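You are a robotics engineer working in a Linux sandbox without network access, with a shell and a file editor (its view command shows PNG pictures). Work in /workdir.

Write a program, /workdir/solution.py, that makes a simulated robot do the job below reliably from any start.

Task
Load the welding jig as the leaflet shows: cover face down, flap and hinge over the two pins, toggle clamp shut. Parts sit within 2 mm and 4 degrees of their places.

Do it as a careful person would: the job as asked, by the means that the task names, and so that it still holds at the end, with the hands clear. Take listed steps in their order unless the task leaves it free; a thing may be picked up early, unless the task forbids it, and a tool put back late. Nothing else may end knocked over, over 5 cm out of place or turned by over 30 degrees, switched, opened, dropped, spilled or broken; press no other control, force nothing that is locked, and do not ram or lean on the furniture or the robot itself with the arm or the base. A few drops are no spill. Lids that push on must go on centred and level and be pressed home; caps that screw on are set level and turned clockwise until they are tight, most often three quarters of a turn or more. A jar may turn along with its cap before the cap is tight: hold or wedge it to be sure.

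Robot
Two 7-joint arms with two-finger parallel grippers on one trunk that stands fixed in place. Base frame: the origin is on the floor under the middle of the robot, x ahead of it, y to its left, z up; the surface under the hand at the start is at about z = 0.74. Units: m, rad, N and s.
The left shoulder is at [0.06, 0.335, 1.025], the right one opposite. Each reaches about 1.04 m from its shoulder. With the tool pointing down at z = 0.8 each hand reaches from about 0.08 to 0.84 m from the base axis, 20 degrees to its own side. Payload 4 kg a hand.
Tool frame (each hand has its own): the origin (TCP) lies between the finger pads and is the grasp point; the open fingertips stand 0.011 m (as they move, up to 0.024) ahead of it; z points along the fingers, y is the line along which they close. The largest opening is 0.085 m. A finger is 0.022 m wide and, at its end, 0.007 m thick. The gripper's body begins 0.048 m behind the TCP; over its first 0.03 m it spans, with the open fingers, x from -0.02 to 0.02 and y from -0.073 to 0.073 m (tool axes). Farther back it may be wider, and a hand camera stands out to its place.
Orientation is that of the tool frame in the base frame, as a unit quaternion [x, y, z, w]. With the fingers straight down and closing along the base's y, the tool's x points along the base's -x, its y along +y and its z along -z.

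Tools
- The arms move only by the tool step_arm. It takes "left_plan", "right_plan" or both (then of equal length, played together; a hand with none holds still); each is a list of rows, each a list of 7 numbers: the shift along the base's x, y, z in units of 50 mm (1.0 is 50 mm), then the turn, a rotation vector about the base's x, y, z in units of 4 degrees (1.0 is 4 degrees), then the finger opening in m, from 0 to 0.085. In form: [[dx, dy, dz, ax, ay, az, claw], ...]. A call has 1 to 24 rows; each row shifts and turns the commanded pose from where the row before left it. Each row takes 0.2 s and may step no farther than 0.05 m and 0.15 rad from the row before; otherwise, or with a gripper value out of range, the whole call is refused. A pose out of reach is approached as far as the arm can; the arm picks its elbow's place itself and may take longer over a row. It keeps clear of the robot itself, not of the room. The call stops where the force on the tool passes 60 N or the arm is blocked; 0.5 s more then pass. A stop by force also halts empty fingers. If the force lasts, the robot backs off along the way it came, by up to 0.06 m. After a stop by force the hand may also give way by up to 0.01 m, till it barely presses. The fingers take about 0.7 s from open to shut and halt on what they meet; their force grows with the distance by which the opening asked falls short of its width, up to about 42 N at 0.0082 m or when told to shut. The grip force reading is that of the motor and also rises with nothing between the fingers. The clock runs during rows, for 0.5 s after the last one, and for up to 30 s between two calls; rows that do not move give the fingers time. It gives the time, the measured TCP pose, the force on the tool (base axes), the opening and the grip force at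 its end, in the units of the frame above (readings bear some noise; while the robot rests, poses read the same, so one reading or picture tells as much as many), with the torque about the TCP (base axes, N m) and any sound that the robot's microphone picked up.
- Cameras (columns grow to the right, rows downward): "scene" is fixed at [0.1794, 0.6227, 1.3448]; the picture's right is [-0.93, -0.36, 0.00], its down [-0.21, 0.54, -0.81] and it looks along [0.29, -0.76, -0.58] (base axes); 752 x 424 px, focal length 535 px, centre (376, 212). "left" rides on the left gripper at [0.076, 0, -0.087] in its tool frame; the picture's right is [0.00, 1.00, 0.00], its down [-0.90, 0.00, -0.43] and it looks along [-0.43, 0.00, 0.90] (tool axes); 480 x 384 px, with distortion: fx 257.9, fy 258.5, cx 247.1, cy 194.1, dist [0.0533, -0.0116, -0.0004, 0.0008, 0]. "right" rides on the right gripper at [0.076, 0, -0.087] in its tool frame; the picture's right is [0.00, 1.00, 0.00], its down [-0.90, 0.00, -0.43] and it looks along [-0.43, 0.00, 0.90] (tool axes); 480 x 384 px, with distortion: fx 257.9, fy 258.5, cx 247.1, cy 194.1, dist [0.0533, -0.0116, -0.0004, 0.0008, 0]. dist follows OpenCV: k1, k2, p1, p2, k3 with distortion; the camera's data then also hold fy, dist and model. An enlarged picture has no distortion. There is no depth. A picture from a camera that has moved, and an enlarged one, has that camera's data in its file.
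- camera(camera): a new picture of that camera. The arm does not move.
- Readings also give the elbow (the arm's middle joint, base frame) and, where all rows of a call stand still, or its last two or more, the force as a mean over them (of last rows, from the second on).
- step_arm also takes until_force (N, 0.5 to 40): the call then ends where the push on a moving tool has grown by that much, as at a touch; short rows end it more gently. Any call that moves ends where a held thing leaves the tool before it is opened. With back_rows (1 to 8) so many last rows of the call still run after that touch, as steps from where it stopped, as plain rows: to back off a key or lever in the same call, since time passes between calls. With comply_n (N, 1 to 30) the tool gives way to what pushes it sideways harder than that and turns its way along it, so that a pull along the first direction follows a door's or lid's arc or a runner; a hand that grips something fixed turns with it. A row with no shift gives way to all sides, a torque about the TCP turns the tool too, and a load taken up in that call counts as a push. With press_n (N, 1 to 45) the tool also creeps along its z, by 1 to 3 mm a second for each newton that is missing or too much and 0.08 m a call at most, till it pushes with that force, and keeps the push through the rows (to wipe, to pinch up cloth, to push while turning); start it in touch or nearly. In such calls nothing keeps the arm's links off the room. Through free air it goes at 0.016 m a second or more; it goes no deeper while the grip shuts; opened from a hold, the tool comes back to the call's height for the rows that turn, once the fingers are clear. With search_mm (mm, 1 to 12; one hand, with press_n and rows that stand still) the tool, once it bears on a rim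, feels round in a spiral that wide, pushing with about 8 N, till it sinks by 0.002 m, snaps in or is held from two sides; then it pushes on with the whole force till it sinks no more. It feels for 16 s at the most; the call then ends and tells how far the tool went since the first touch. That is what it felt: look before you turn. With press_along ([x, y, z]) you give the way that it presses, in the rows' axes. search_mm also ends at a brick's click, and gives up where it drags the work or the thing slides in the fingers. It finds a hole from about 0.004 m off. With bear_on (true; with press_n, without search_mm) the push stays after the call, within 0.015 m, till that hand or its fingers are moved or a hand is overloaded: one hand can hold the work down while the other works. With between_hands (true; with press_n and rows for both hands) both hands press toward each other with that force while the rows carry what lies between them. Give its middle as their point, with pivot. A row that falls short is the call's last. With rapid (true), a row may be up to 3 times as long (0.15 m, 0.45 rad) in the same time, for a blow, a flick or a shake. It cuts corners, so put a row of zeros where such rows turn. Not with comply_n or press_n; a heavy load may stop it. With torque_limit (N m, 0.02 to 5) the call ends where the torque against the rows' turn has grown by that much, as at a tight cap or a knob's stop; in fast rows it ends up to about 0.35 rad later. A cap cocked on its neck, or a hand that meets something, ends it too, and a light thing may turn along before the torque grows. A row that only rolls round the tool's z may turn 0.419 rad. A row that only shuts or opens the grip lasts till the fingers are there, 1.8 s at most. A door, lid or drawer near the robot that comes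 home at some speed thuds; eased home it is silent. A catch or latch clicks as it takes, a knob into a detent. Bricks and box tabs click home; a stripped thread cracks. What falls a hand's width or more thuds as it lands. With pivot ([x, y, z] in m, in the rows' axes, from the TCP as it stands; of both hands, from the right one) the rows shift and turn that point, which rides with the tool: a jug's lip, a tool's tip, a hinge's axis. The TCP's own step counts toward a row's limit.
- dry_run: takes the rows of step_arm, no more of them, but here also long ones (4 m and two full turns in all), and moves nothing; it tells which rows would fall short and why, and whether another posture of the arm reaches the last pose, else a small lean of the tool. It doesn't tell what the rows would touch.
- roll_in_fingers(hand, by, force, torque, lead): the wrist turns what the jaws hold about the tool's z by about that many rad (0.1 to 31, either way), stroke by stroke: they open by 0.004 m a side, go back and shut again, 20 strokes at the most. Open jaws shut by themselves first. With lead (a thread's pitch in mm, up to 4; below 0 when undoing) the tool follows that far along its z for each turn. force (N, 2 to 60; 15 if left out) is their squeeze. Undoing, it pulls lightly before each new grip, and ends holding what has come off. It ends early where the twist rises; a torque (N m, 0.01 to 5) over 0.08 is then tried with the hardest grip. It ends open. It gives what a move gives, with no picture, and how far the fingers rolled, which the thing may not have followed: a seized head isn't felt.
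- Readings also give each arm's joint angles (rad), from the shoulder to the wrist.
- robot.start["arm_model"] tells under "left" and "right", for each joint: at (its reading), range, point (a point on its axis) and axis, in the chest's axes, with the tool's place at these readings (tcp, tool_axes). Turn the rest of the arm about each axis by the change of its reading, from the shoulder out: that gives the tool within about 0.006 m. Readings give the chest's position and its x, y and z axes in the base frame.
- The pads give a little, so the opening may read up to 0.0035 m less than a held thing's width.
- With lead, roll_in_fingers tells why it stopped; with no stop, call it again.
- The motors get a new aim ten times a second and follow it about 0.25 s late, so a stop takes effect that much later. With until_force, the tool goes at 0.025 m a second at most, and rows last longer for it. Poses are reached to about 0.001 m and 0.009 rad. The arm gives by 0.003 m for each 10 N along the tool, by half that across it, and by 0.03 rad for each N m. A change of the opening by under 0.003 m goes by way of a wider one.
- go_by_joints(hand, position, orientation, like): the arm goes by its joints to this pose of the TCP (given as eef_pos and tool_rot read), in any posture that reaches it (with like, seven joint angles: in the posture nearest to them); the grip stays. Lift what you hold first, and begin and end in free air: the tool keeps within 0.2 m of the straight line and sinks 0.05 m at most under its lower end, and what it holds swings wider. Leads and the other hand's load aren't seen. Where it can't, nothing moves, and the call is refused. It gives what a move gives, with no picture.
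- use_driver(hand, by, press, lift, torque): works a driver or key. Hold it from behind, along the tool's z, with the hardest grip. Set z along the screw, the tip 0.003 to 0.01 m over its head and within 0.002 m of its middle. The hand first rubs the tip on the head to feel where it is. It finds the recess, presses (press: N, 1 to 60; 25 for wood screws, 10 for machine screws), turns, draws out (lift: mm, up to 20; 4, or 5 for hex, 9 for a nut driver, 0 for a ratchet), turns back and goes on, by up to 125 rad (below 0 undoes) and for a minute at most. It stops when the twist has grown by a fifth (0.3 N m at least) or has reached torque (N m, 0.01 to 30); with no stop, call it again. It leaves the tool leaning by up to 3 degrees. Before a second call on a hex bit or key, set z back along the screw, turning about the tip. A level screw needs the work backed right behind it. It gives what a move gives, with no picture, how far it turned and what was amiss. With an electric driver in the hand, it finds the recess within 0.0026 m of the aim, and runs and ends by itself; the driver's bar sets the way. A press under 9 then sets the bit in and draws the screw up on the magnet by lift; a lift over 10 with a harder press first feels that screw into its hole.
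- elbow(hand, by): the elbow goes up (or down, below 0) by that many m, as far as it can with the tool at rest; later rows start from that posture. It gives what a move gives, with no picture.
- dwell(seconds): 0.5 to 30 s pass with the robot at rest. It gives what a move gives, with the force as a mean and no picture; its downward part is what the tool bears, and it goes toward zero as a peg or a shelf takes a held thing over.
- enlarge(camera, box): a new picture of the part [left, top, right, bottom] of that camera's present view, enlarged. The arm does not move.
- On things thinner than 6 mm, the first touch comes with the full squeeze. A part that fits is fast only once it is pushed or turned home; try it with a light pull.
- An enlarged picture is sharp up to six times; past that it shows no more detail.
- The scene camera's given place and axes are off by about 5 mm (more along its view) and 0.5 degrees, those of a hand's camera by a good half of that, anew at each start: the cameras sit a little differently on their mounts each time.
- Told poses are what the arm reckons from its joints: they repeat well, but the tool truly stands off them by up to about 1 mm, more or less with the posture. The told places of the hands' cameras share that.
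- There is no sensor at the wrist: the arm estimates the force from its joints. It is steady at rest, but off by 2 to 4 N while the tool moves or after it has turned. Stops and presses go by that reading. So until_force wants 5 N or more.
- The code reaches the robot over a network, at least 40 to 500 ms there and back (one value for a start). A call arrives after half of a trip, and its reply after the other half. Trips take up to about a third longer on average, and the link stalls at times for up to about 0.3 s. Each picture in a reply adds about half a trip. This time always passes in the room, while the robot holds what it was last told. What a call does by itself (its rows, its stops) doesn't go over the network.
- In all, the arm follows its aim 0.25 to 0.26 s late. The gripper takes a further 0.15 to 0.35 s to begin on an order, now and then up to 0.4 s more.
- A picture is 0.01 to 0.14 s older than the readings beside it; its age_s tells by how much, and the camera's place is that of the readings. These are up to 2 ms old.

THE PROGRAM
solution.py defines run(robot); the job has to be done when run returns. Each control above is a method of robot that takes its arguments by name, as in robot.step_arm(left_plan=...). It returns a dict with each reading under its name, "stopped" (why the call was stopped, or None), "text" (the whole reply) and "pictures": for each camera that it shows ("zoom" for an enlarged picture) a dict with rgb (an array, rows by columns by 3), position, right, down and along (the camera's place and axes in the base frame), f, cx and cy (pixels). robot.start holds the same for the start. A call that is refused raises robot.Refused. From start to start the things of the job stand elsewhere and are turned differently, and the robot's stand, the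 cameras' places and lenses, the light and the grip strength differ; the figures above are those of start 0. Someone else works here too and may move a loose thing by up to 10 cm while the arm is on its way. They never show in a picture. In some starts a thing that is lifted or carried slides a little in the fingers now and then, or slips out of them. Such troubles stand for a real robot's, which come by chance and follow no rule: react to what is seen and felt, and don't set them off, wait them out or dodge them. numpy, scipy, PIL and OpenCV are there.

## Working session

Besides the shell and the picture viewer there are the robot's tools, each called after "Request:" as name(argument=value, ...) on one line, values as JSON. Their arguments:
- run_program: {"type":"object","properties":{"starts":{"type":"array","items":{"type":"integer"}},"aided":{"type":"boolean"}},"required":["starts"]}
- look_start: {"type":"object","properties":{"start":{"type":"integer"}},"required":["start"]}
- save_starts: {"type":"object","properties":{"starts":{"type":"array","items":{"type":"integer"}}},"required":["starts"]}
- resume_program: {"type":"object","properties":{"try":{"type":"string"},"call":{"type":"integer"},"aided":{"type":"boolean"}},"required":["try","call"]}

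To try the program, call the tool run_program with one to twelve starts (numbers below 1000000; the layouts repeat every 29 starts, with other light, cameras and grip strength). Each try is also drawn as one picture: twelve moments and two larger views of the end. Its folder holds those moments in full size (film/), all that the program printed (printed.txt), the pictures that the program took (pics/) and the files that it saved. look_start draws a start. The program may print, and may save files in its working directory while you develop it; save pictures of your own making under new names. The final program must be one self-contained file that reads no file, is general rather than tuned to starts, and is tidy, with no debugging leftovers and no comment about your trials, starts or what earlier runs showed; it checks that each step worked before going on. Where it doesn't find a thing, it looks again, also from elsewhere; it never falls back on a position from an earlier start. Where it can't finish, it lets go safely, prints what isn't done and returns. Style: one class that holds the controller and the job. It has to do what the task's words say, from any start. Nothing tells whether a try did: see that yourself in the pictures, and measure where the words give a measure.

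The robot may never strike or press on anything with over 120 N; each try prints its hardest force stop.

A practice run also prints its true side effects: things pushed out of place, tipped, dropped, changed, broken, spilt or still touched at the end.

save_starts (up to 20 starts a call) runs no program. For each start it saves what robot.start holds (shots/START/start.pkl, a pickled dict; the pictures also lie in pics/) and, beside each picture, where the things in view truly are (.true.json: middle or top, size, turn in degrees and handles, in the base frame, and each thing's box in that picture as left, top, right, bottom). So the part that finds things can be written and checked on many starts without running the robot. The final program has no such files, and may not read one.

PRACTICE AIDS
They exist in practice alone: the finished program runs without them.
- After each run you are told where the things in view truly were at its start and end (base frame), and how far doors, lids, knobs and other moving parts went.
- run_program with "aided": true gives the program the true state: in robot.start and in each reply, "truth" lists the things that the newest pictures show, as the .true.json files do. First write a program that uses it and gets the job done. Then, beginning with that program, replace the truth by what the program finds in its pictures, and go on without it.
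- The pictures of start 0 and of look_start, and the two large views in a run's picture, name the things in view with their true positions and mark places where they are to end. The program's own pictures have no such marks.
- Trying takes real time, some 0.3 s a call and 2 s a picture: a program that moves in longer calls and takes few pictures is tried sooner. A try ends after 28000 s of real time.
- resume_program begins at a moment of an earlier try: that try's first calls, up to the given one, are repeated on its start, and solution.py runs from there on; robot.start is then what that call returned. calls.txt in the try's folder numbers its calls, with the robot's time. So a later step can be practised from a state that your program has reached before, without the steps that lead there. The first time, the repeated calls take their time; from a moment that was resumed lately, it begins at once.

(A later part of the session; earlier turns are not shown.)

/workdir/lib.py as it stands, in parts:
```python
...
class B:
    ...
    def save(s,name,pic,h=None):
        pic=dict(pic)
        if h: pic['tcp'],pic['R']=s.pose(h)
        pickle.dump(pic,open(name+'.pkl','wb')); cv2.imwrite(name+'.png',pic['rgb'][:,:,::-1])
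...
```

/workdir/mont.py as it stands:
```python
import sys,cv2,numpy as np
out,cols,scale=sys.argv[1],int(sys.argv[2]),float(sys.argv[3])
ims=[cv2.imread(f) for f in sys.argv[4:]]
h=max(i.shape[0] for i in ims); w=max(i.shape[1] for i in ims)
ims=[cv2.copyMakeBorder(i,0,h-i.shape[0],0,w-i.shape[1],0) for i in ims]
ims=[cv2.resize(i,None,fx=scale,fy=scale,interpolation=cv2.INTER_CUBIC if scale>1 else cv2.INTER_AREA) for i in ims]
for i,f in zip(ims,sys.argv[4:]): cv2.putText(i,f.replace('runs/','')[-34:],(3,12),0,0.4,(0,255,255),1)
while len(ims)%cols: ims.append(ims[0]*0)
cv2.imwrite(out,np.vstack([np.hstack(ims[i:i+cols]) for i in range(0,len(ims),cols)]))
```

View /workdir/v/a.png

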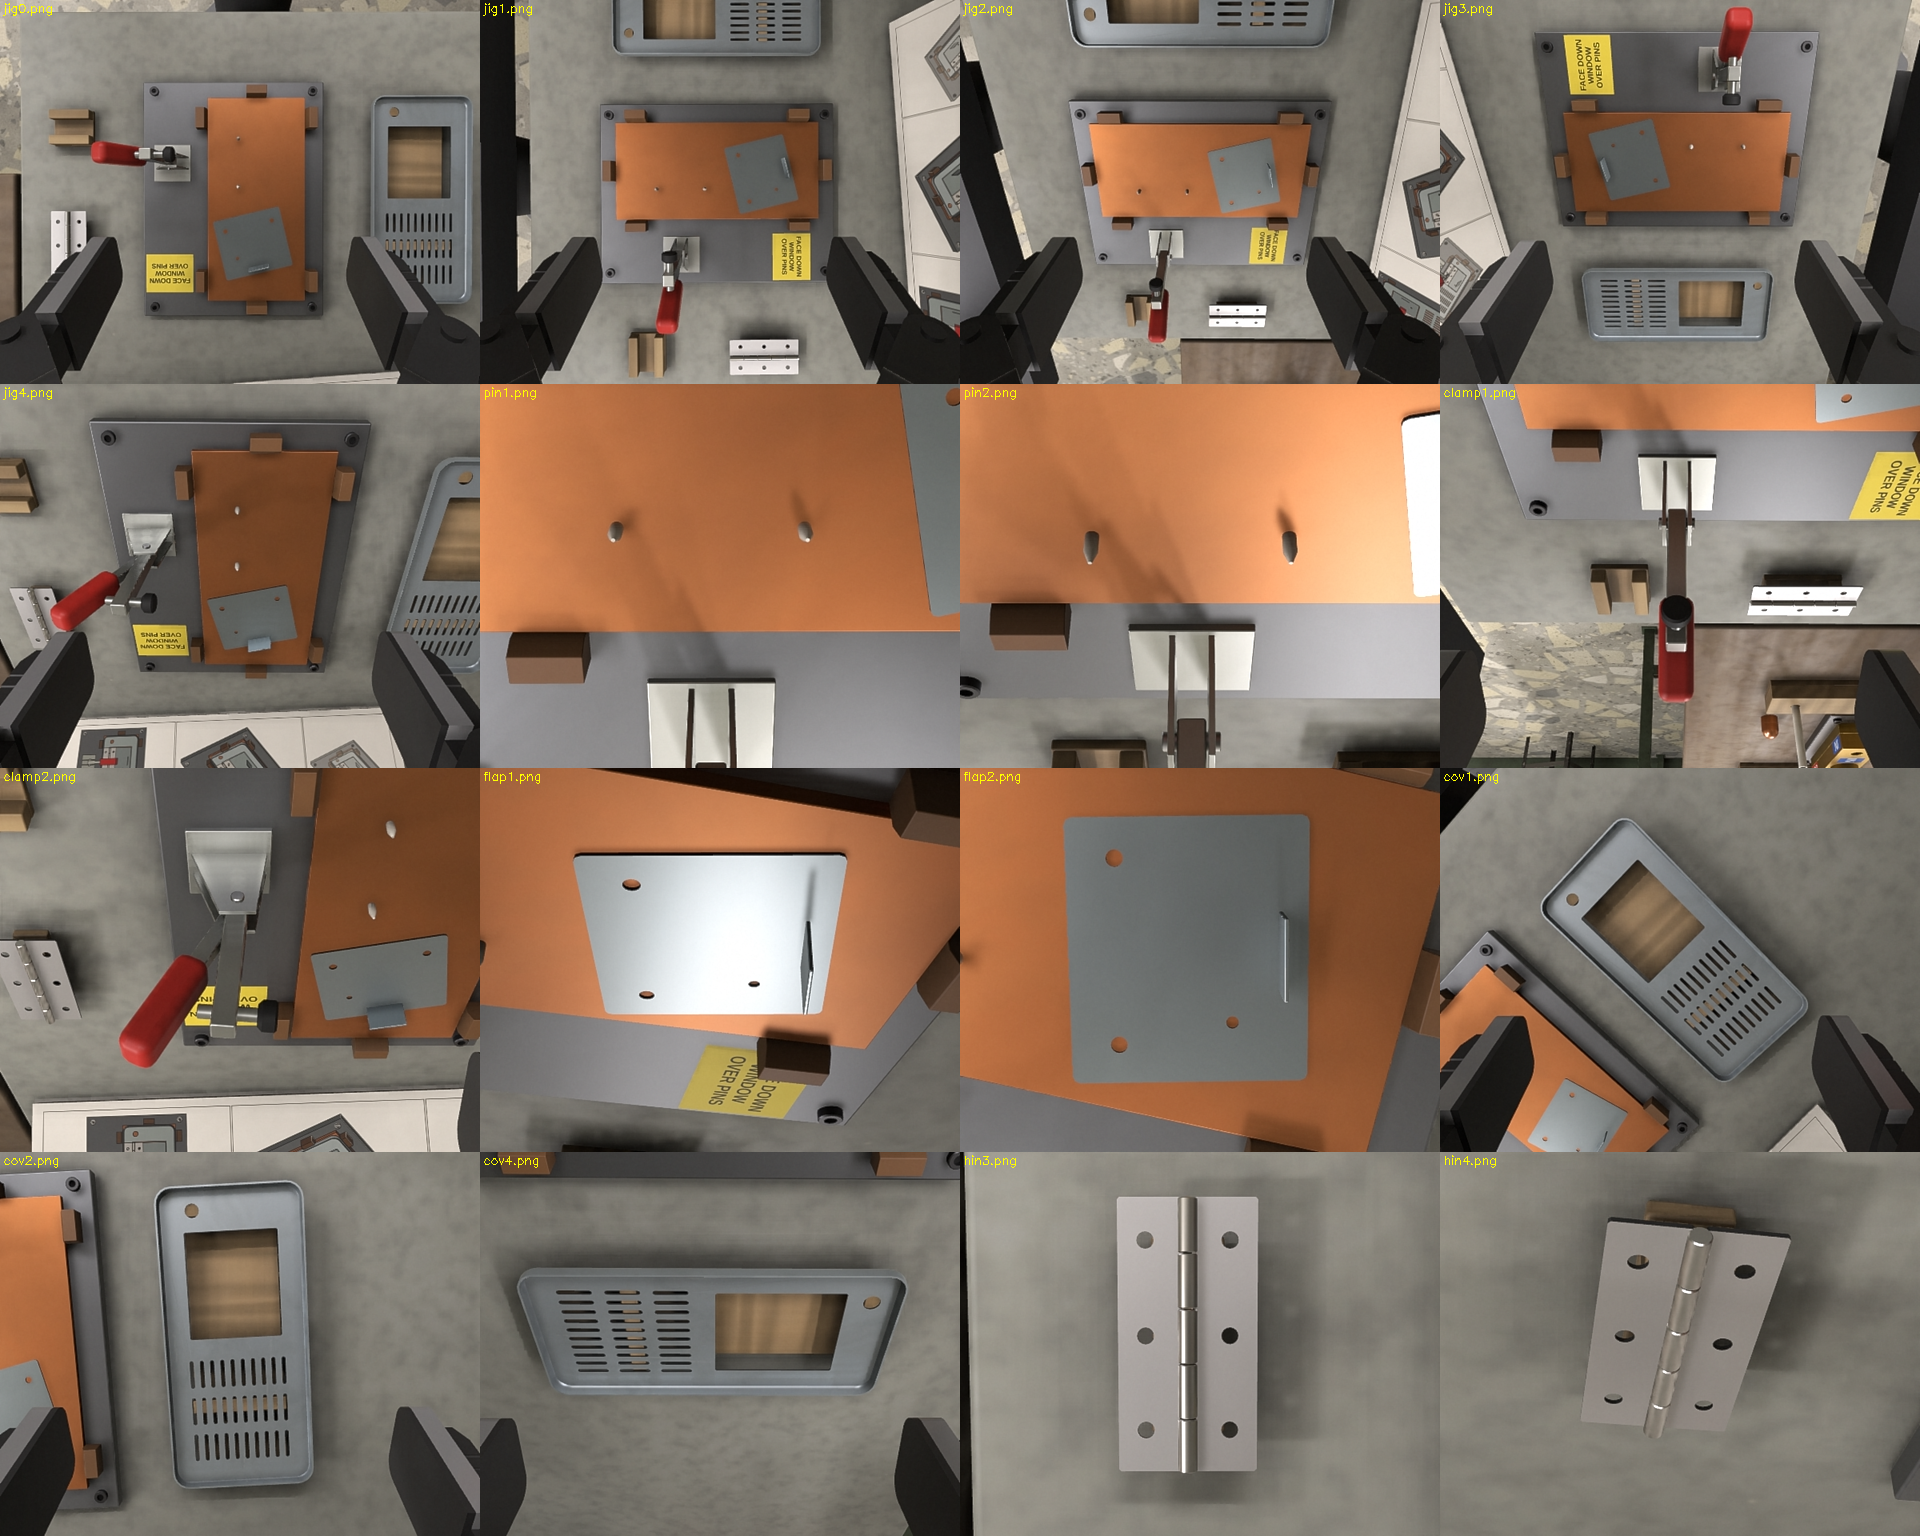

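```bash
cd /workdir; cat > meas.py <<'EOF'
import numpy as np, cv2, pickle
from scipy.spatial.transform import Rotation as Rot
from scipy.optimize import least_squares
from scipy.ndimage import map_coordinates
def load(f):
    p=pickle.load(open(f,'rb')); M=np.c_[p['right'],p['down'],p['along']]; u,_,vt=np.linalg.svd(M); p['Rc']=u@vt
    p['img']=cv2.GaussianBlur(p['rgb'].astype(np.float32),(0,0),0.7); p['name']=f.split('/')[-1][:-4]; return p
def cam(v,m): return v['Rc']@Rot.from_rotvec(m[3:6]).as_matrix(), v['position']+v['Rc']@m[:3]
def proj(v,m,P):
    R,c=cam(v,m); q=(P-c)@R; return q[...,:2]/q[...,2:]*v['f']*(1+(m[6] if len(m)>6 else 0))+[v['cx'],v['cy']]
def ray(v,m,uv):
    R,c=cam(v,m); d=np.r_[(np.array(uv)-[v['cx'],v['cy']])/v['f'],1]; return c,R@d
def hit(v,m,uv,z,ax=2):
    c,d=ray(v,m,uv); return c+d*(z-c[ax])/d[ax]
def seg(a,b,n=12,e=0.06):
    a,b=np.array(a,float),np.array(b,float); t=np.linspace(e,1-e,n)[:,None]; return np.c_[a+(b-a)*t,np.tile((b-a)/np.linalg.norm(b-a),(n,1))]
def rect(x0,x1,y0,y1,z,n=16,e=0.06): return np.vstack([seg((x0,y0,z),(x1,y0,z),n,e),seg((x1,y0,z),(x1,y1,z),n,e),seg((x1,y1,z),(x0,y1,z),n,e),seg((x0,y1,z),(x0,y0,z),n,e)])
def circ(x,y,z,r,n=12):
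    a=np.arange(n)*2*np.pi/n; return np.c_[x+r*np.cos(a),y+r*np.sin(a),z+0*a,-np.sin(a),np.cos(a),0*a]
def place(E,p,yaw):
    R=Rot.from_rotvec([0,0,yaw]).as_matrix(); return np.c_[E[:,:3]@R.T+p,E[:,3:]@R.T]
def search(v,m,E,w,img=None):
    img=v['img'] if img is None else img
    u=proj(v,m,E[:,:3]); t=proj(v,m,E[:,:3]+1e-4*E[:,3:])-u; t/=np.linalg.norm(t,axis=1)[:,None]; n=np.c_[t[:,1],-t[:,0]]
    s=np.arange(-w-1,w+1.01,0.25); q=u[:,None]+s[None,:,None]*n[:,None]
    pr=np.stack([map_coordinates(img[:,:,c],[q[...,1],q[...,0]],order=3,mode='nearest') for c in range(img.shape[2])],-1)
    g=np.linalg.norm(pr[:,4:]-pr[:,:-4],axis=2); s=s[2:-2]; k=g.argmax(1)
    ok=(k>0)&(k<len(s)-1)&(g.max(1)>4)&(u[:,0]>3)&(u[:,0]<476)&(u[:,1]>3)&(u[:,1]<380)
    return u+n*s[k][:,None],n,ok
def fit(views,model,x0,m0,free_m,ws=(8,4,2,2),key=None):
    x=np.array(x0,float); m=np.array(m0,float); nx=len(x)
    for w in ws:
        C=[search(v,m,model(x,v),w,v[key] if key else None) for v in views]
        def res(p):
            mm=p[nx:] if free_m else m
            return np.concatenate([((proj(v,mm,model(p[:nx],v)[:,:3])-c[0])*c[1]).sum(1)[c[2]] for v,c in zip(views,C)])
        r=least_squares(res,np.r_[x,m] if free_m else x,loss='cauchy',f_scale=w/4,x_scale=1e-3)
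        x=r.x[:nx]; m=r.x[nx:] if free_m else m
    print('n',len(r.fun),'med',np.median(abs(r.fun)).round(3))
    return x,m
def ortho(v,m,o,ax,ay,w,h,res):
    a=(np.arange(int(w/res))-int(w/res)/2)*res; b=(np.arange(int(h/res))-int(h/res)/2)*res
    P=np.array(o)+a[None,:,None]*np.array(ax)+b[:,None,None]*np.array(ay)
    u=proj(v,m,P).astype(np.float32); im=cv2.remap(v['rgb'],u[...,0],u[...,1],cv2.INTER_CUBIC)[:,:,::-1].copy()
    ov=im.copy()
    for k in range(-30,31):
        x=int(round(k*0.01/res+len(a)/2)); y=int(round(k*0.01/res+len(b)/2))
        cv2.line(ov,(x,0),(x,len(b)),(0,255,0),1); cv2.line(ov,(0,y),(len(a),y),(0,255,0),1)
    im=cv2.addWeighted(im,0.8,ov,0.2,0)
    for k in range(-30,31):
        x=int(round(k*0.01/res+len(a)/2)); y=int(round(k*0.01/res+len(b)/2))
        cv2.putText(im,str(k),(x-5,10),0,0.35,(0,255,255)); cv2.putText(im,str(k),(0,y+3),0,0.35,(0,255,255))
    return im
def draw(v,m,E,s=2):
    im=cv2.resize(v['rgb'][:,:,::-1],None,fx=s,fy=s,interpolation=cv2.INTER_CUBIC)
    for u in proj(v,m,E[:,:3]): cv2.circle(im,tuple(int(round((a+.5)*s-.5)) for a in u),1,(0,255,0),-1)
    return im
EOF
cat > m1.py <<'EOF'
from meas import *
np.set_printoptions(precision=2,suppress=True,linewidth=150)
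D='runs/004_start29/'
V={n:load(D+n+'.pkl') for n in 'jig0 jig1 jig2 jig3 jig4 pin1 pin2 clamp1 clamp2 flap1 flap2 cov1 cov2 cov4 hin2 hin3 hin4'.split()}
for v in V.values(): v['or']=(v['img'][:,:,0]-v['img'][:,:,2])[:,:,None]
J=[V[n] for n in 'jig0 jig1 jig2 jig3 jig4 pin1 pin2 clamp1 clamp2 flap2'.split()]
mod=lambda x,v: place(rect(-x[4],x[4],-x[5],x[5],0,30,0.02),x[:3],x[3])
for nm in (7,6):
    x,m=fit(J,mod,[0.431,-0.015,0.756,0,0.11,0.0525],np.zeros(nm),True,(12,6,3,2),'or'); print(x*1000,m*1000)
for v in J:
    xx,_=fit([v],lambda p,v:mod(np.r_[p[:2],x[2:]],v),x[:2],m,False,(3,2),'or'); print(v['name'],(xx-x[:2])*1000)
np.save('m29.npy',m)
for n in ['jig0','jig1','pin2']:
    v=V[n]; print(v['R'].T@(v['position']-v['tcp'])*1000, (v['R'].T@v['Rc']).ravel()*1000, v['f'],v['cx'],v['cy'])
o=x[:3]
a=ortho(V['jig0'],m,o,[0,-1,0],[-1,0,0],0.3,0.3,0.0003)
b=ortho(V['clamp2'],m,[0.391,-0.098,0.784],[0,-1,0],[0,0,-1],0.12,0.2,0.0002)
cv2.imwrite('v/a.png',np.hstack([a,b[:a.shape[0]]]))
EOF
python3 m1.py
```

```text
n 768 med 0.223
[432.68  -9.69 756.08  -2.36 110.99  53.02] [ 1.61  4.07  6.04  2.58  5.45  1.97 -8.29]
n 771 med 0.232
[432.69  -9.72 756.02  -3.94 110.91  52.93] [1.47 3.81 3.71 2.   5.69 3.18]
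n 120 med 0.037
jig0 [ 0.03 -0.15]
n 120 med 0.013
jig1 [ 0.16 -0.07]
n 120 med 0.015
jig2 [-0.32  0.52]
n 120 med 0.023
jig3 [ 0.09 -0.02]
n 120 med 0.205
jig4 [-0.68 -0.15]
n 0 med nan
pin1 [-23364.31     92.1 ]
n 0 med nan
pin2 [5843237.07  -23041.6 ]
n 31 med 0.008
clamp1 [-0.   -0.08]
n 66 med 0.224
clamp2 [0.18 0.27]
n 38 med 0.184
flap2 [ 0.1  -0.12]
[ 75.17   0.3  -86.25] [  -1.44 -902.08 -431.56 1000.     -1.79    0.39   -1.12 -431.56  902.09] 315.8 240.5 191.9
[ 76.58   1.04 -86.1 ] [   1.88 -902.58 -430.51 1000.      1.74    0.73    0.09 -430.51  902.59] 315.8 240.5 191.9
[ 77.01   0.91 -86.32] [  -0.31 -902.3  -431.11 1000.     -0.29   -0.11   -0.03 -431.11  902.3 ] 905.6 240.5 192.2
numpy/_core/fromnumeric.py:3860: RuntimeWarning: Mean of empty slice.
  return _methods._mean(a, axis=axis, dtype=dtype,
numpy/_core/_methods.py:144: RuntimeWarning: invalid value encountered in scalar divide
  ret = ret.dtype.type(ret / rcount)
```

View /workdir/v/a.png

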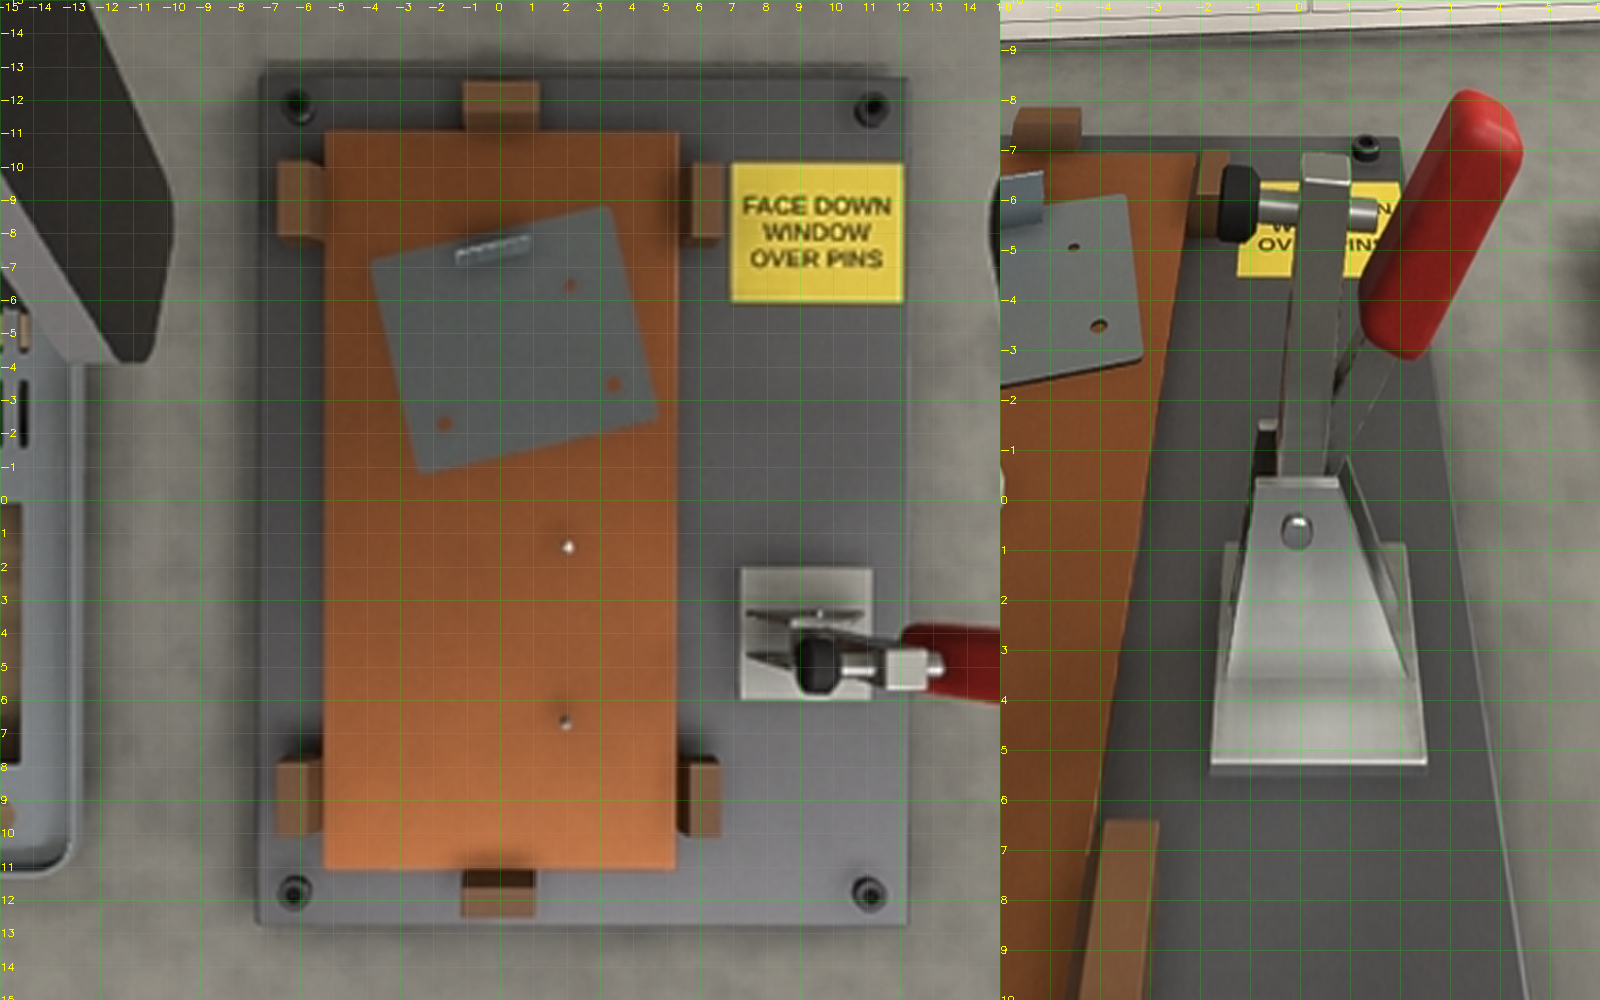

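```bash
cd /workdir; cat > m2.py <<'EOF'
from meas import *
np.set_printoptions(precision=2,suppress=True,linewidth=150)
D='runs/004_start29/'
V={n:load(D+n+'.pkl') for n in 'jig0 jig1 jig2 jig3 jig4 pin1 pin2 clamp1 clamp2 flap1 flap2 cov1 cov2 cov4 hin2 hin3 hin4'.split()}
m=np.load('m29.npy')
a=np.radians(-167)
ex=np.array([np.cos(a),np.sin(a),0]); ey=np.array([-np.sin(a),np.cos(a),0])
f=ortho(V['flap2'],m,[0.4805,-0.014,0.757],ex,-ey,0.1,0.1,0.0002)
h=ortho(V['hin3'],m,[0.4825,-0.215,0.7575],[0,-1,0],[-1,0,0],0.1,0.1,0.0002)
c=ortho(V['cov2'],m,[0.4325,0.165,0.761],[1,0,0],[0,-1,0],0.24,0.12,0.0002)
p=ortho(V['pin2'],m,[0.418,-0.030,0.756],[1,0,0],[0,0,-1],0.03,0.03,0.0001)
p2=ortho(V['clamp2'],m,[0.366,-0.030,0.756],[0,-1,0],[0,0,-1],0.03,0.03,0.0001)
s=ortho(V['pin2'],m,[0.3435,-0.0695,0.756],[1,0,0],[0,0,-1],0.05,0.025,0.0001)
s2=ortho(V['hin4'],m,[0.4825-0.0375,-0.215,0.756],[0,-1,0],[0,0,-1],0.05,0.025,0.0001)
cv2.imwrite('v/a.png',np.vstack([np.hstack([f,h,np.vstack([s,s2])]),np.hstack([c,np.vstack([p,p2])])]))
EOF
python3 m2.py
```

```text
(no output)
```

View /workdir/v/a.png

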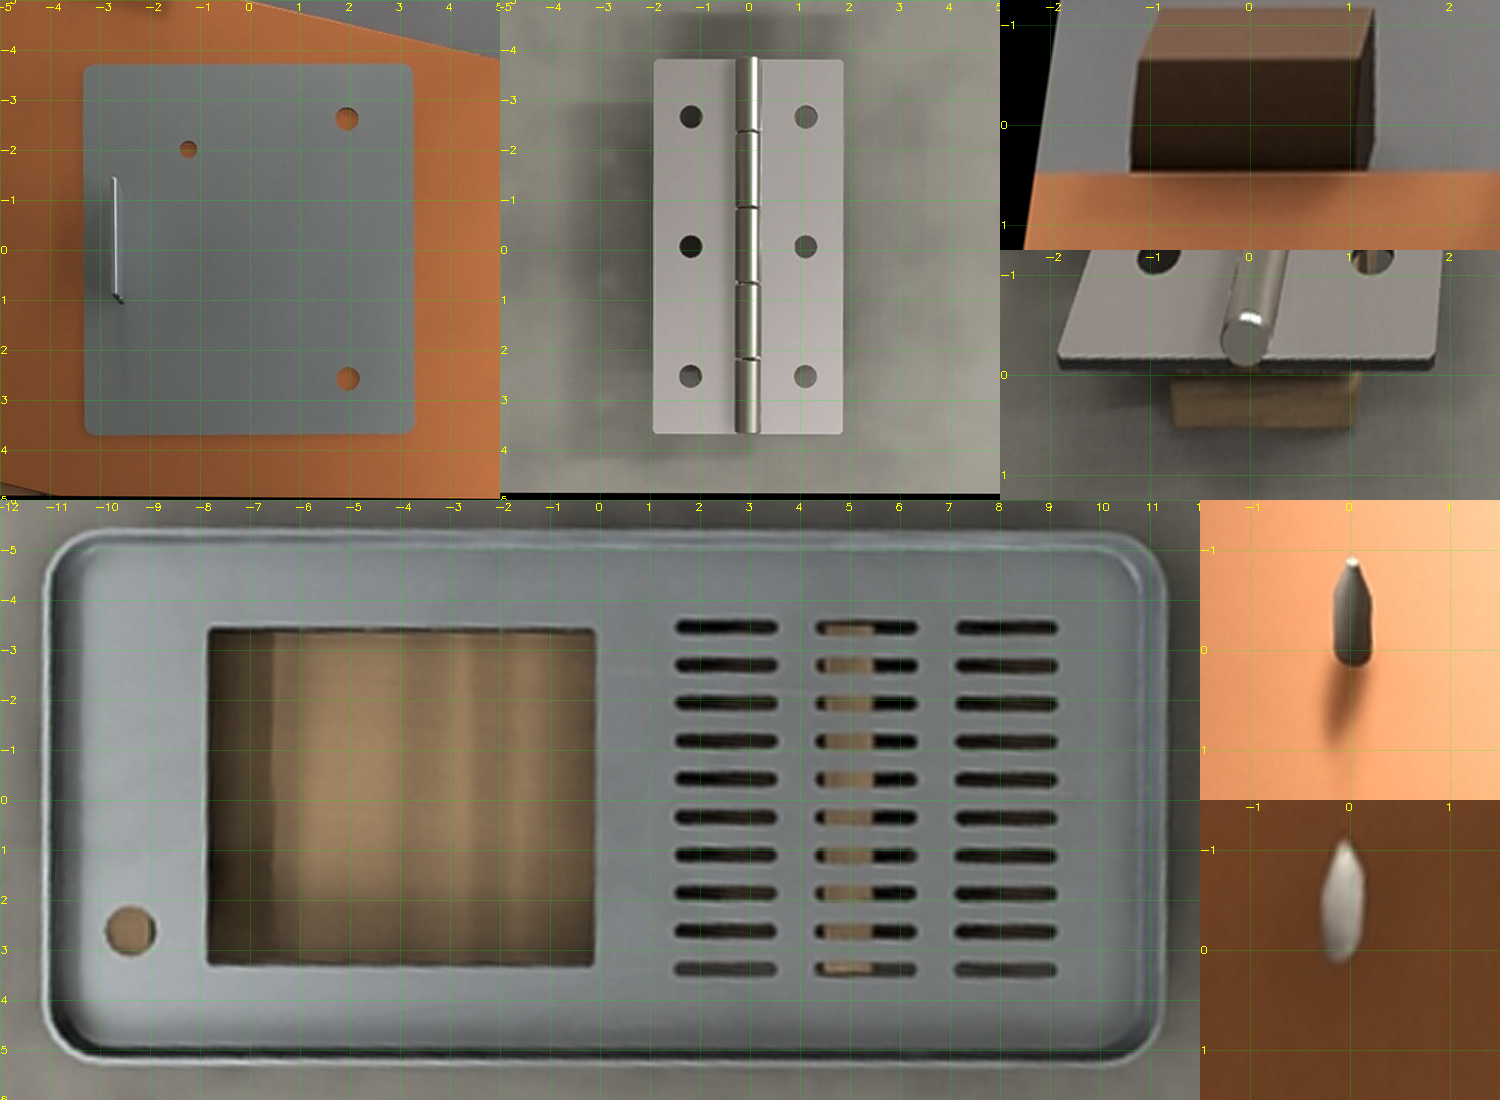

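```bash
cd /workdir; cat > lib.py <<'EOF'
import numpy as np, cv2, pickle
from scipy.spatial.transform import Rotation as Rot
np.set_printoptions(precision=2,suppress=True,linewidth=150)
DOWN=np.array([[-1.,0,0],[0,1,0],[0,0,-1]])
def Rz(a): return Rot.from_rotvec([0,0,np.radians(a)]).as_matrix()
def Ry(a): return Rot.from_rotvec([0,np.radians(a),0]).as_matrix()
def Rx(a): return Rot.from_rotvec([np.radians(a),0,0]).as_matrix()
CAMP=np.array([0.076,0,-0.087]); CAMA=np.array([-0.43,0,0.903])
def tip(w): return 0.011+np.sqrt(0.0575**2-(w/2-0.0055)**2)-0.044
def zb(k,cx=247,cy=194): return [cx-240/k,cy-192/k,cx+240/k,cy+192/k]
class B:
    def __init__(s,robot):
        s.r=robot; s.last=robot.start; s.n=0; s.T={}
        s.claw={h:min(0.085,s.last[h+'_width']) for h in('left','right')}
        s.cmd={h:s.pose(h) for h in('left','right')}; s.tr(robot.start)
    def tr(s,r):
        for t in r.get('truth',[]): s.T[t['name'].split()[-1]]=t
    def pose(s,h): return np.array(s.last[h+'_eef_pos']),Rot.from_quat(s.last[h+'_tool_rot']).as_matrix()
    def move(s,h,p=None,R=None,claw=None,step=0.04,still=2,**kw):
        p0,R0=s.pose(h)
        p=p0 if p is None else np.array(p,float); R=s.cmd[h][1] if R is None else R
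        s.cmd[h]=(p,R)
        if claw is not None: s.claw[h]=claw
        rv=Rot.from_matrix(R@R0.T).as_rotvec(); d=p-p0
        n=int(max(1,np.ceil(np.linalg.norm(d)/step),np.ceil(np.linalg.norm(rv)/0.14)))
        rows=[[*map(float,d/n/0.05),*map(float,np.degrees(rv)/n/4),s.claw[h]]]*n+[[0,0,0,0,0,0,s.claw[h]]]*still
        for i in range(0,len(rows),24):
            s.last=s.r.step_arm(**{h+'_plan':rows[i:i+24]},**kw); s.tr(s.last)
            if s.last['stopped']: print('stopped',s.last['stopped']); break
        q,Q=s.pose(h)
        print(h[0],'to',p*1000,'err',(q-p)*1000,np.degrees(Rot.from_matrix(Q@R.T).as_rotvec()),'F',s.last[h+'_wrist_force'],'w',s.last[h+'_width'],s.last[h+'_finger_force'],[(k,v) for k,v in s.last.items() if 'sound' in k or 'hear' in k])
        return s.last
    def view(s,h,target,dist,R):
        return s.move(h,np.array(target)-R@(CAMP+CAMA*dist),R)
    def save(s,name,pic,h=None):
        pic=dict(pic)
        if h: pic['tcp'],pic['R']=s.pose(h); pic['w']=s.last[h+'_width']
        pic['T']=dict(s.T)
        pickle.dump(pic,open(name+'.pkl','wb')); cv2.imwrite(name+'.png',pic['rgb'][:,:,::-1])
    def zoom(s,h,box,name):
        r=s.r.enlarge(camera=h,box=box); s.tr(r); s.save(name,r['pictures']['zoom'],h if h!='scene' else None); return r
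    def cam(s,h,name):
        r=s.r.camera(camera=h); s.tr(r); s.save(name,r['pictures'][h],h if h!='scene' else None); return r
    def szoom(s,P,k,name):
        p=s.r.start['pictures']['scene'] if 'scene' in s.r.start['pictures'] else s.r.camera(camera='scene')['pictures']['scene']
        d=np.array(P)-p['position']; u=p['cx']+p['f']*(d@p['right'])/(d@p['along']); v=p['cy']+p['f']*(d@p['down'])/(d@p['along'])
        u=np.clip(u,376/k,752-376/k); v=np.clip(v,212/k,424-212/k)
        s.zoom('scene',[float(x) for x in(u-376/k,v-212/k,u+376/k,v+212/k)],name)
    def show(s,n): print('   ',n,{k:v for k,v in s.T[n].items() if k in('centre','yaw','tilt','foot_top_z','now')})
EOF
cat lib.py > solution.py; cat >> solution.py <<'EOF'
def run(robot):
    b=B(robot)
    c=np.array(b.T['cover']['centre'])
    b.move('right',[0.42,-0.4,1.05])
    g=np.array([c[0],c[1]+0.052,0.7618+tip(0)])
    b.move('left',g+[0,0,0.08],DOWN,0.02)
    b.move('left',g+[0,0,0.08],DOWN,0.02)
    b.move('left',g+[0,0,0.08],DOWN,0.02)
    b.move('left',g+[0,0,0.01],step=0.02)
    b.move('left',g,step=0.005)
    b.cam('left','a0')
    b.move('left',g,claw=0,still=4)
    b.cam('left','a1'); b.show('cover')
    b.move('left',g+[0,0,0.03],step=0.005)
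    b.cam('left','a2'); b.show('cover'); b.szoom(g,3,'a3')
    b.move('left',g+[0,-0.175,0.03],step=0.02)
    b.cam('left','a4'); b.show('cover')
    r=robot.dwell(seconds=10); print(r['text'])
    b.szoom(g+[0,-0.2,0],3,'a5'); b.show('cover')
EOF
```

```text
(no output)
```

Request:
run_program(starts=[1], aided=true)

```text
start 1: the program ran to its end; ended at 28 s after 16 calls; force stops 0; side effects: jig cover is still touched; picture: runs/005_start1/film.png
truly, at the start (base frame, m): pressed cover middle [0.431, 0.165, 0.764], turned 90.0 degrees; tabbed flap middle [0.376, -0.227, 0.763], turned 7.0 degrees; flat hinge middle [0.481, -0.215, 0.759], turned -90.0 degrees; water tube middle [0.513, -0.415, 0.783], turned -90.0 degrees; copper shank middle [0.589, -0.415, 0.783], turned -90.0 degrees; electrode cap middle [0.501, -0.505, 0.752], turned -90.0 degrees; toggle clamp middle [0.391, -0.115, 0.829], turned to 95.0 degrees (shut 0.0, open 95.0); leaflet middle [0.719, 0.104, 0.873], turned -73.0 degrees; leaflet middle [0.84, -0.57, 0.873], turned -90.0 degrees
truly, at the end (base frame, m): pressed cover middle [0.432, -0.009, 0.79], turned 90.0 degrees; tabbed flap middle [0.376, -0.227, 0.763], turned 7.0 degrees; flat hinge middle [0.481, -0.215, 0.759], turned -90.0 degrees; toggle clamp middle [0.391, -0.115, 0.829], turned to 95.0 degrees (shut 0.0, open 95.0); water tube middle [0.513, -0.415, 0.783], turned -90.0 degrees; leaflet middle [0.719, 0.104, 0.873], turned -73.0 degrees; copper shank middle [0.589, -0.415, 0.783], turned -90.0 degrees; electrode cap middle [0.501, -0.505, 0.752], turned -90.0 degrees
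truly, parts that move: toggle clamp turns from 0 (shut) to 95 (open) degrees: 95 at the start, 95 to 95 on the way, 95 at the end
r to [ 420. -400. 1050.] err [-0.4 -0.1  0.2] [-0.11  0.   -0.  ] F [-1.4, 0.7, -0.9] w 0.0852 0.0 []
l to [431.   217.   866.04] err [0.   0.2  0.56] [-0.11 -0.23 -0.11] F [-0.6, 0.6, 0.5] w 0.0201 0.1 []
l to [431.   217.   866.04] err [ 0.1   0.   -0.54] [ 0.11  0.23 -0.11] F [-0.3, 1.3, -0.1] w 0.0201 0.1 []
l to [431.   217.   866.04] err [ 0.1   0.   -0.54] [ 0.11  0.23 -0.11] F [-0.4, 1.3, -0.4] w 0.0201 0.1 []
l to [431.   217.   796.04] err [0.1  0.1  0.56] [-0.11 -0.23  0.46] F [-1.6, 1.1, 1.4] w 0.0201 0.0 []
l to [431.   217.   786.04] err [0.3  0.1  0.06] [-0.11 -0.23  0.  ] F [-2.4, 0.4, 0.9] w 0.0201 0.1 []
l to [431.   217.   786.04] err [0.3  0.1  0.16] [ 0.11  0.23 -0.11] F [-1.9, 0.6, 0.6] w 0.0012 32.2 []
    cover {'centre': [0.431, 0.166, 0.764], 'yaw': 90.0, 'tilt': 180, 'foot_top_z': [0.76, 0.768]}
l to [431.   217.   816.04] err [-0.5   0.    0.16] [0.23 0.23 0.  ] F [-1.8, 0.9, -1.8] w 0.0012 32.1 []
    cover {'centre': [0.43, 0.166, 0.79], 'yaw': 90.0, 'tilt': 176, 'foot_top_z': [0.782, 0.798]}
l to [431.    42.   816.04] err [ 0.6  -0.2  -0.04] [-0.23 -0.34  0.  ] F [0.9, 2.1, -0.9] w 0.0012 31.8 []
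    cover {'centre': [0.432, -0.009, 0.79], 'yaw': 90.0, 'tilt': 176, 'foot_top_z': [0.781, 0.799]}
time: 27.5
left_eef_pos: [0.4316, 0.042, 0.816]
left_tool_rot: [0.0, 1.0, -0.002, 0.003]
left_wrist_force: [0.1, 2.1, -1.1]
left_mean force: [0.56, 2.18, -0.87]
left_torque: [-0.37, 0.11, -0.04]
left_width: 0.0012
left_finger_force: 32.2
left_joint angles: [0.489, 0.677, -0.257, 1.742, 0.239, 0.745, 2.276]
left_elbow: [0.294, 0.212, 1.354]
right_eef_pos: [0.4198, -0.4001, 1.0501]
right_tool_rot: [0.0, 1.0, -0.001, 0.001]
right_wrist_force: [-1.1, 0.1, -2.0]
right_mean force: [-1.28, 0.4, -1.9]
right_torque: [-0.07, -0.33, 0.31]
right_width: 0.0852
right_finger_force: 0.1
right_joint angles: [-1.155, 0.482, -1.435, 1.656, 0.485, 1.429, 2.806]
right_elbow: [0.127, -0.508, 1.4]
chest position: [0.0001, 0.0, 1.025]
chest axes: [[1.0, 0.0, 0.0], [0.0, 1.0, 0.0], [0.0, 0.0, 1.0]]
    cover {'centre': [0.432, -0.009, 0.79], 'yaw': 90.0, 'tilt': 176, 'foot_top_z': [0.781, 0.799]}
```

```bash
cd /workdir/runs/$(ls /workdir/runs | tail -1); head -16 printed.txt; python3 ../../mont.py ../../v/a.png 3 0.8 a?.png
```

```text
r to [ 420. -400. 1050.] err [-0.4 -0.1  0.2] [-0.11  0.   -0.  ] F [-1.4, 0.7, -0.9] w 0.0852 0.0 []
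l to [431.   217.   866.04] err [0.   0.2  0.56] [-0.11 -0.23 -0.11] F [-0.6, 0.6, 0.5] w 0.0201 0.1 []
l to [431.   217.   866.04] err [ 0.1   0.   -0.54] [ 0.11  0.23 -0.11] F [-0.3, 1.3, -0.1] w 0.0201 0.1 []
l to [431.   217.   866.04] err [ 0.1   0.   -0.54] [ 0.11  0.23 -0.11] F [-0.4, 1.3, -0.4] w 0.0201 0.1 []
l to [431.   217.   796.04] err [0.1  0.1  0.56] [-0.11 -0.23  0.46] F [-1.6, 1.1, 1.4] w 0.0201 0.0 []
l to [431.   217.   786.04] err [0.3  0.1  0.06] [-0.11 -0.23  0.  ] F [-2.4, 0.4, 0.9] w 0.0201 0.1 []
l to [431.   217.   786.04] err [0.3  0.1  0.16] [ 0.11  0.23 -0.11] F [-1.9, 0.6, 0.6] w 0.0012 32.2 []
    cover {'centre': [0.431, 0.166, 0.764], 'yaw': 90.0, 'tilt': 180, 'foot_top_z': [0.76, 0.768]}
l to [431.   217.   816.04] err [-0.5   0.    0.16] [0.23 0.23 0.  ] F [-1.8, 0.9, -1.8] w 0.0012 32.1 []
    cover {'centre': [0.43, 0.166, 0.79], 'yaw': 90.0, 'tilt': 176, 'foot_top_z': [0.782, 0.798]}
l to [431.    42.   816.04] err [ 0.6  -0.2  -0.04] [-0.23 -0.34  0.  ] F [0.9, 2.1, -0.9] w 0.0012 31.8 []
    cover {'centre': [0.432, -0.009, 0.79], 'yaw': 90.0, 'tilt': 176, 'foot_top_z': [0.781, 0.799]}
time: 27.5
left_eef_pos: [0.4316, 0.042, 0.816]
left_tool_rot: [0.0, 1.0, -0.002, 0.003]
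left_wrist_force: [0.1, 2.1, -1.1]
```

View /workdir/v/a.png

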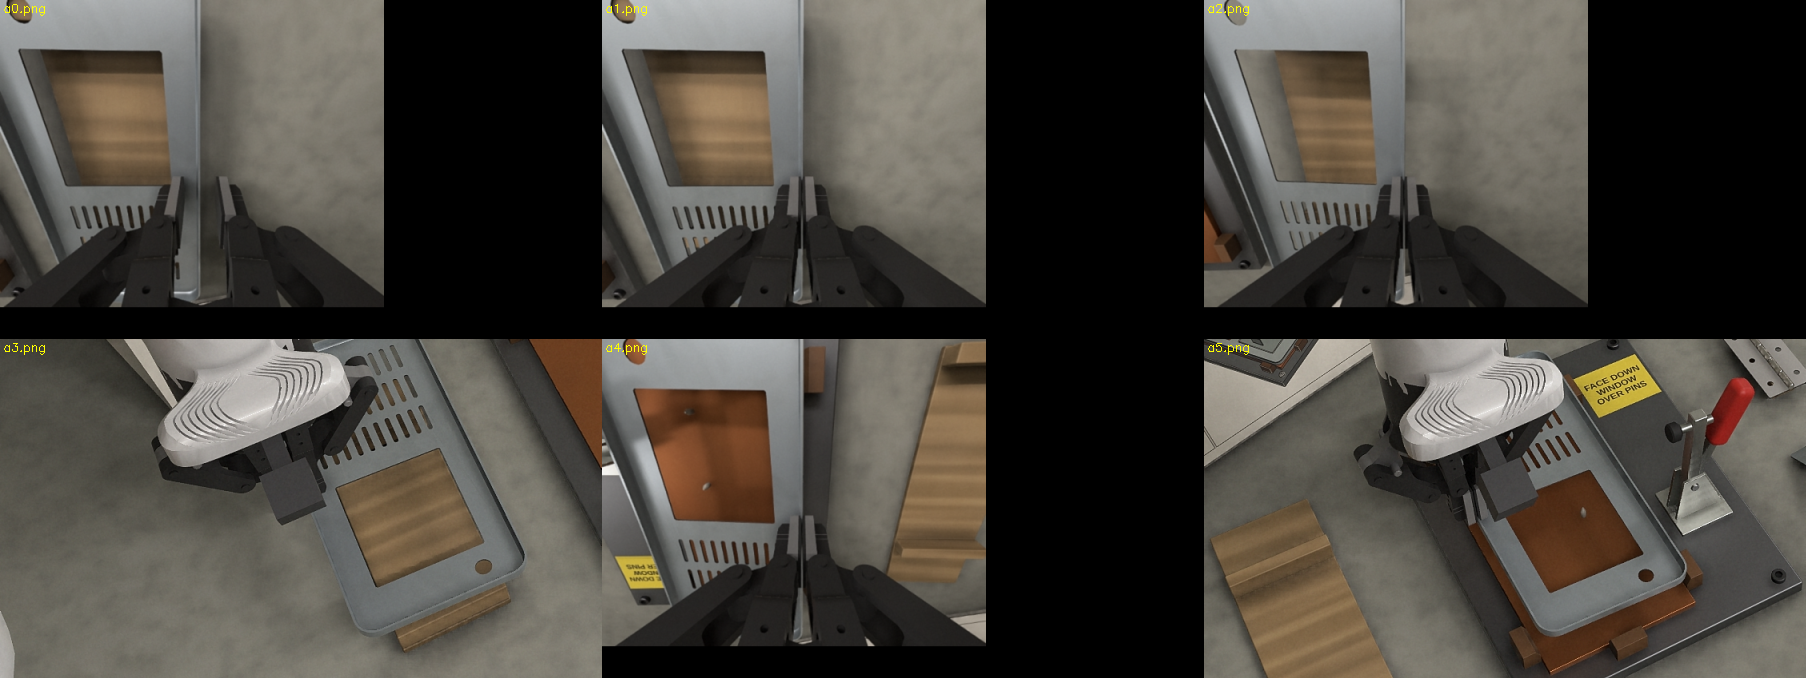

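```bash
cd /workdir; cat lib.py > solution.py; cat >> solution.py <<'EOF'
def run(robot):
    b=B(robot)
    c=np.array(b.T['cover']['centre']); piv=np.array(b.T['clamp']['pivot']); J=np.array([piv[0]+0.04,piv[1]+0.088,0.756])
    F=dict(b.T['flap']); H=np.array(b.T['hinge']['centre'])
    b.move('right',[0.42,-0.3,1.05])
    g=np.array([c[0],c[1]+0.052,0.7618+tip(0)])
    b.move('left',g+[0,0,0.08],DOWN,0.02)
    b.move('left',g+[0,0,0.01],step=0.02)
    b.move('left',g,step=0.005)
    b.move('left',g,claw=0,still=4)
    b.move('left',g+[0,0,0.03],step=0.01)
    p=np.array([J[0],J[1]+0.0515,g[2]-0.004])
    b.move('left',p+[0,0,0.03],Rx(-3)@DOWN,step=0.02)
    b.cam('left','a0'); b.show('cover')
    b.move('left',p,step=0.005,until_force=8)
    b.cam('left','a1'); b.show('cover')
    b.move('left',claw=0.012,still=3)
    b.move('left',p+[0,0,0.1],DOWN)
    b.zoom('left',zb(1.5),'a2'); b.show('cover')
    b.move('left',[0.42,0.35,1.0],Rz(-30)@DOWN)
    Rf=Rz(F['yaw']); g=np.array(F['centre'])+Rf@[-0.0265,0,0]; g[2]=F['foot_top_z'][0]+0.004+tip(0)
    yaw=(F['yaw']+90+270)%360-270
    flip=0
    if yaw>50 or yaw<-200: flip=-180; yaw=(yaw-180+270)%360-270
    b.move('right',g+[0,0,0.15],Rz(yaw/2)@DOWN,0.025)
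    b.move('right',g+[0,0,0.05],Rz(yaw)@DOWN)
    b.cam('right','b0')
    b.move('right',g,step=0.01)
    b.move('right',g,claw=0,still=4)
    b.cam('right','b1'); b.show('flap')
    b.move('right',g+[0,0,0.14])
    p=J+[-0.04,0.026,0.004+tip(0)]
    b.move('right',p+[0,0,0.13],Rz(flip)@DOWN)
    b.move('right',p+[0,0,0.015])
    b.zoom('right',zb(1.5),'b2'); b.show('flap')
    b.move('right',p,step=0.003,until_force=6)
    b.zoom('right',zb(1.5),'b3'); b.show('flap')
    b.move('right',claw=0.012,still=3)
    b.move('right',p+[0,0,0.15])
    b.zoom('right',zb(2),'b4'); b.show('flap')
    g=np.array([H[0],H[1],0.7555+tip(0.075)])
    b.move('right',g+[0,0,0.15],Rz(-90)@DOWN,0.085)
    b.move('right',g+[0,0,0.02])
    b.move('right',g,step=0.005)
    b.move('right',g,claw=0.06,still=4)
    b.cam('right','c0'); b.show('hinge')
    b.move('right',g+[0,0,0.14])
    p=np.array([J[0]-0.04,J[1]-0.0315,g[2]+0.002])
    b.move('right',p+[0,0,0.14])
    b.move('right',p+[0,0,0.013],step=0.02,until_force=15)
    b.zoom('right',zb(1.5),'c1'); b.show('hinge'); b.szoom(p+[0,0,0.04],4,'c2')
    b.move('right',p,step=0.003,until_force=6)
    b.zoom('right',zb(1.5),'c3'); b.show('hinge')
    b.move('right',claw=0.085,still=3)
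    b.move('right',p+[0,0.02,0.12])
    b.zoom('right',zb(2),'c4'); b.show('hinge'); b.show('flap'); b.show('cover')
EOF
```

```text
(no output)
```

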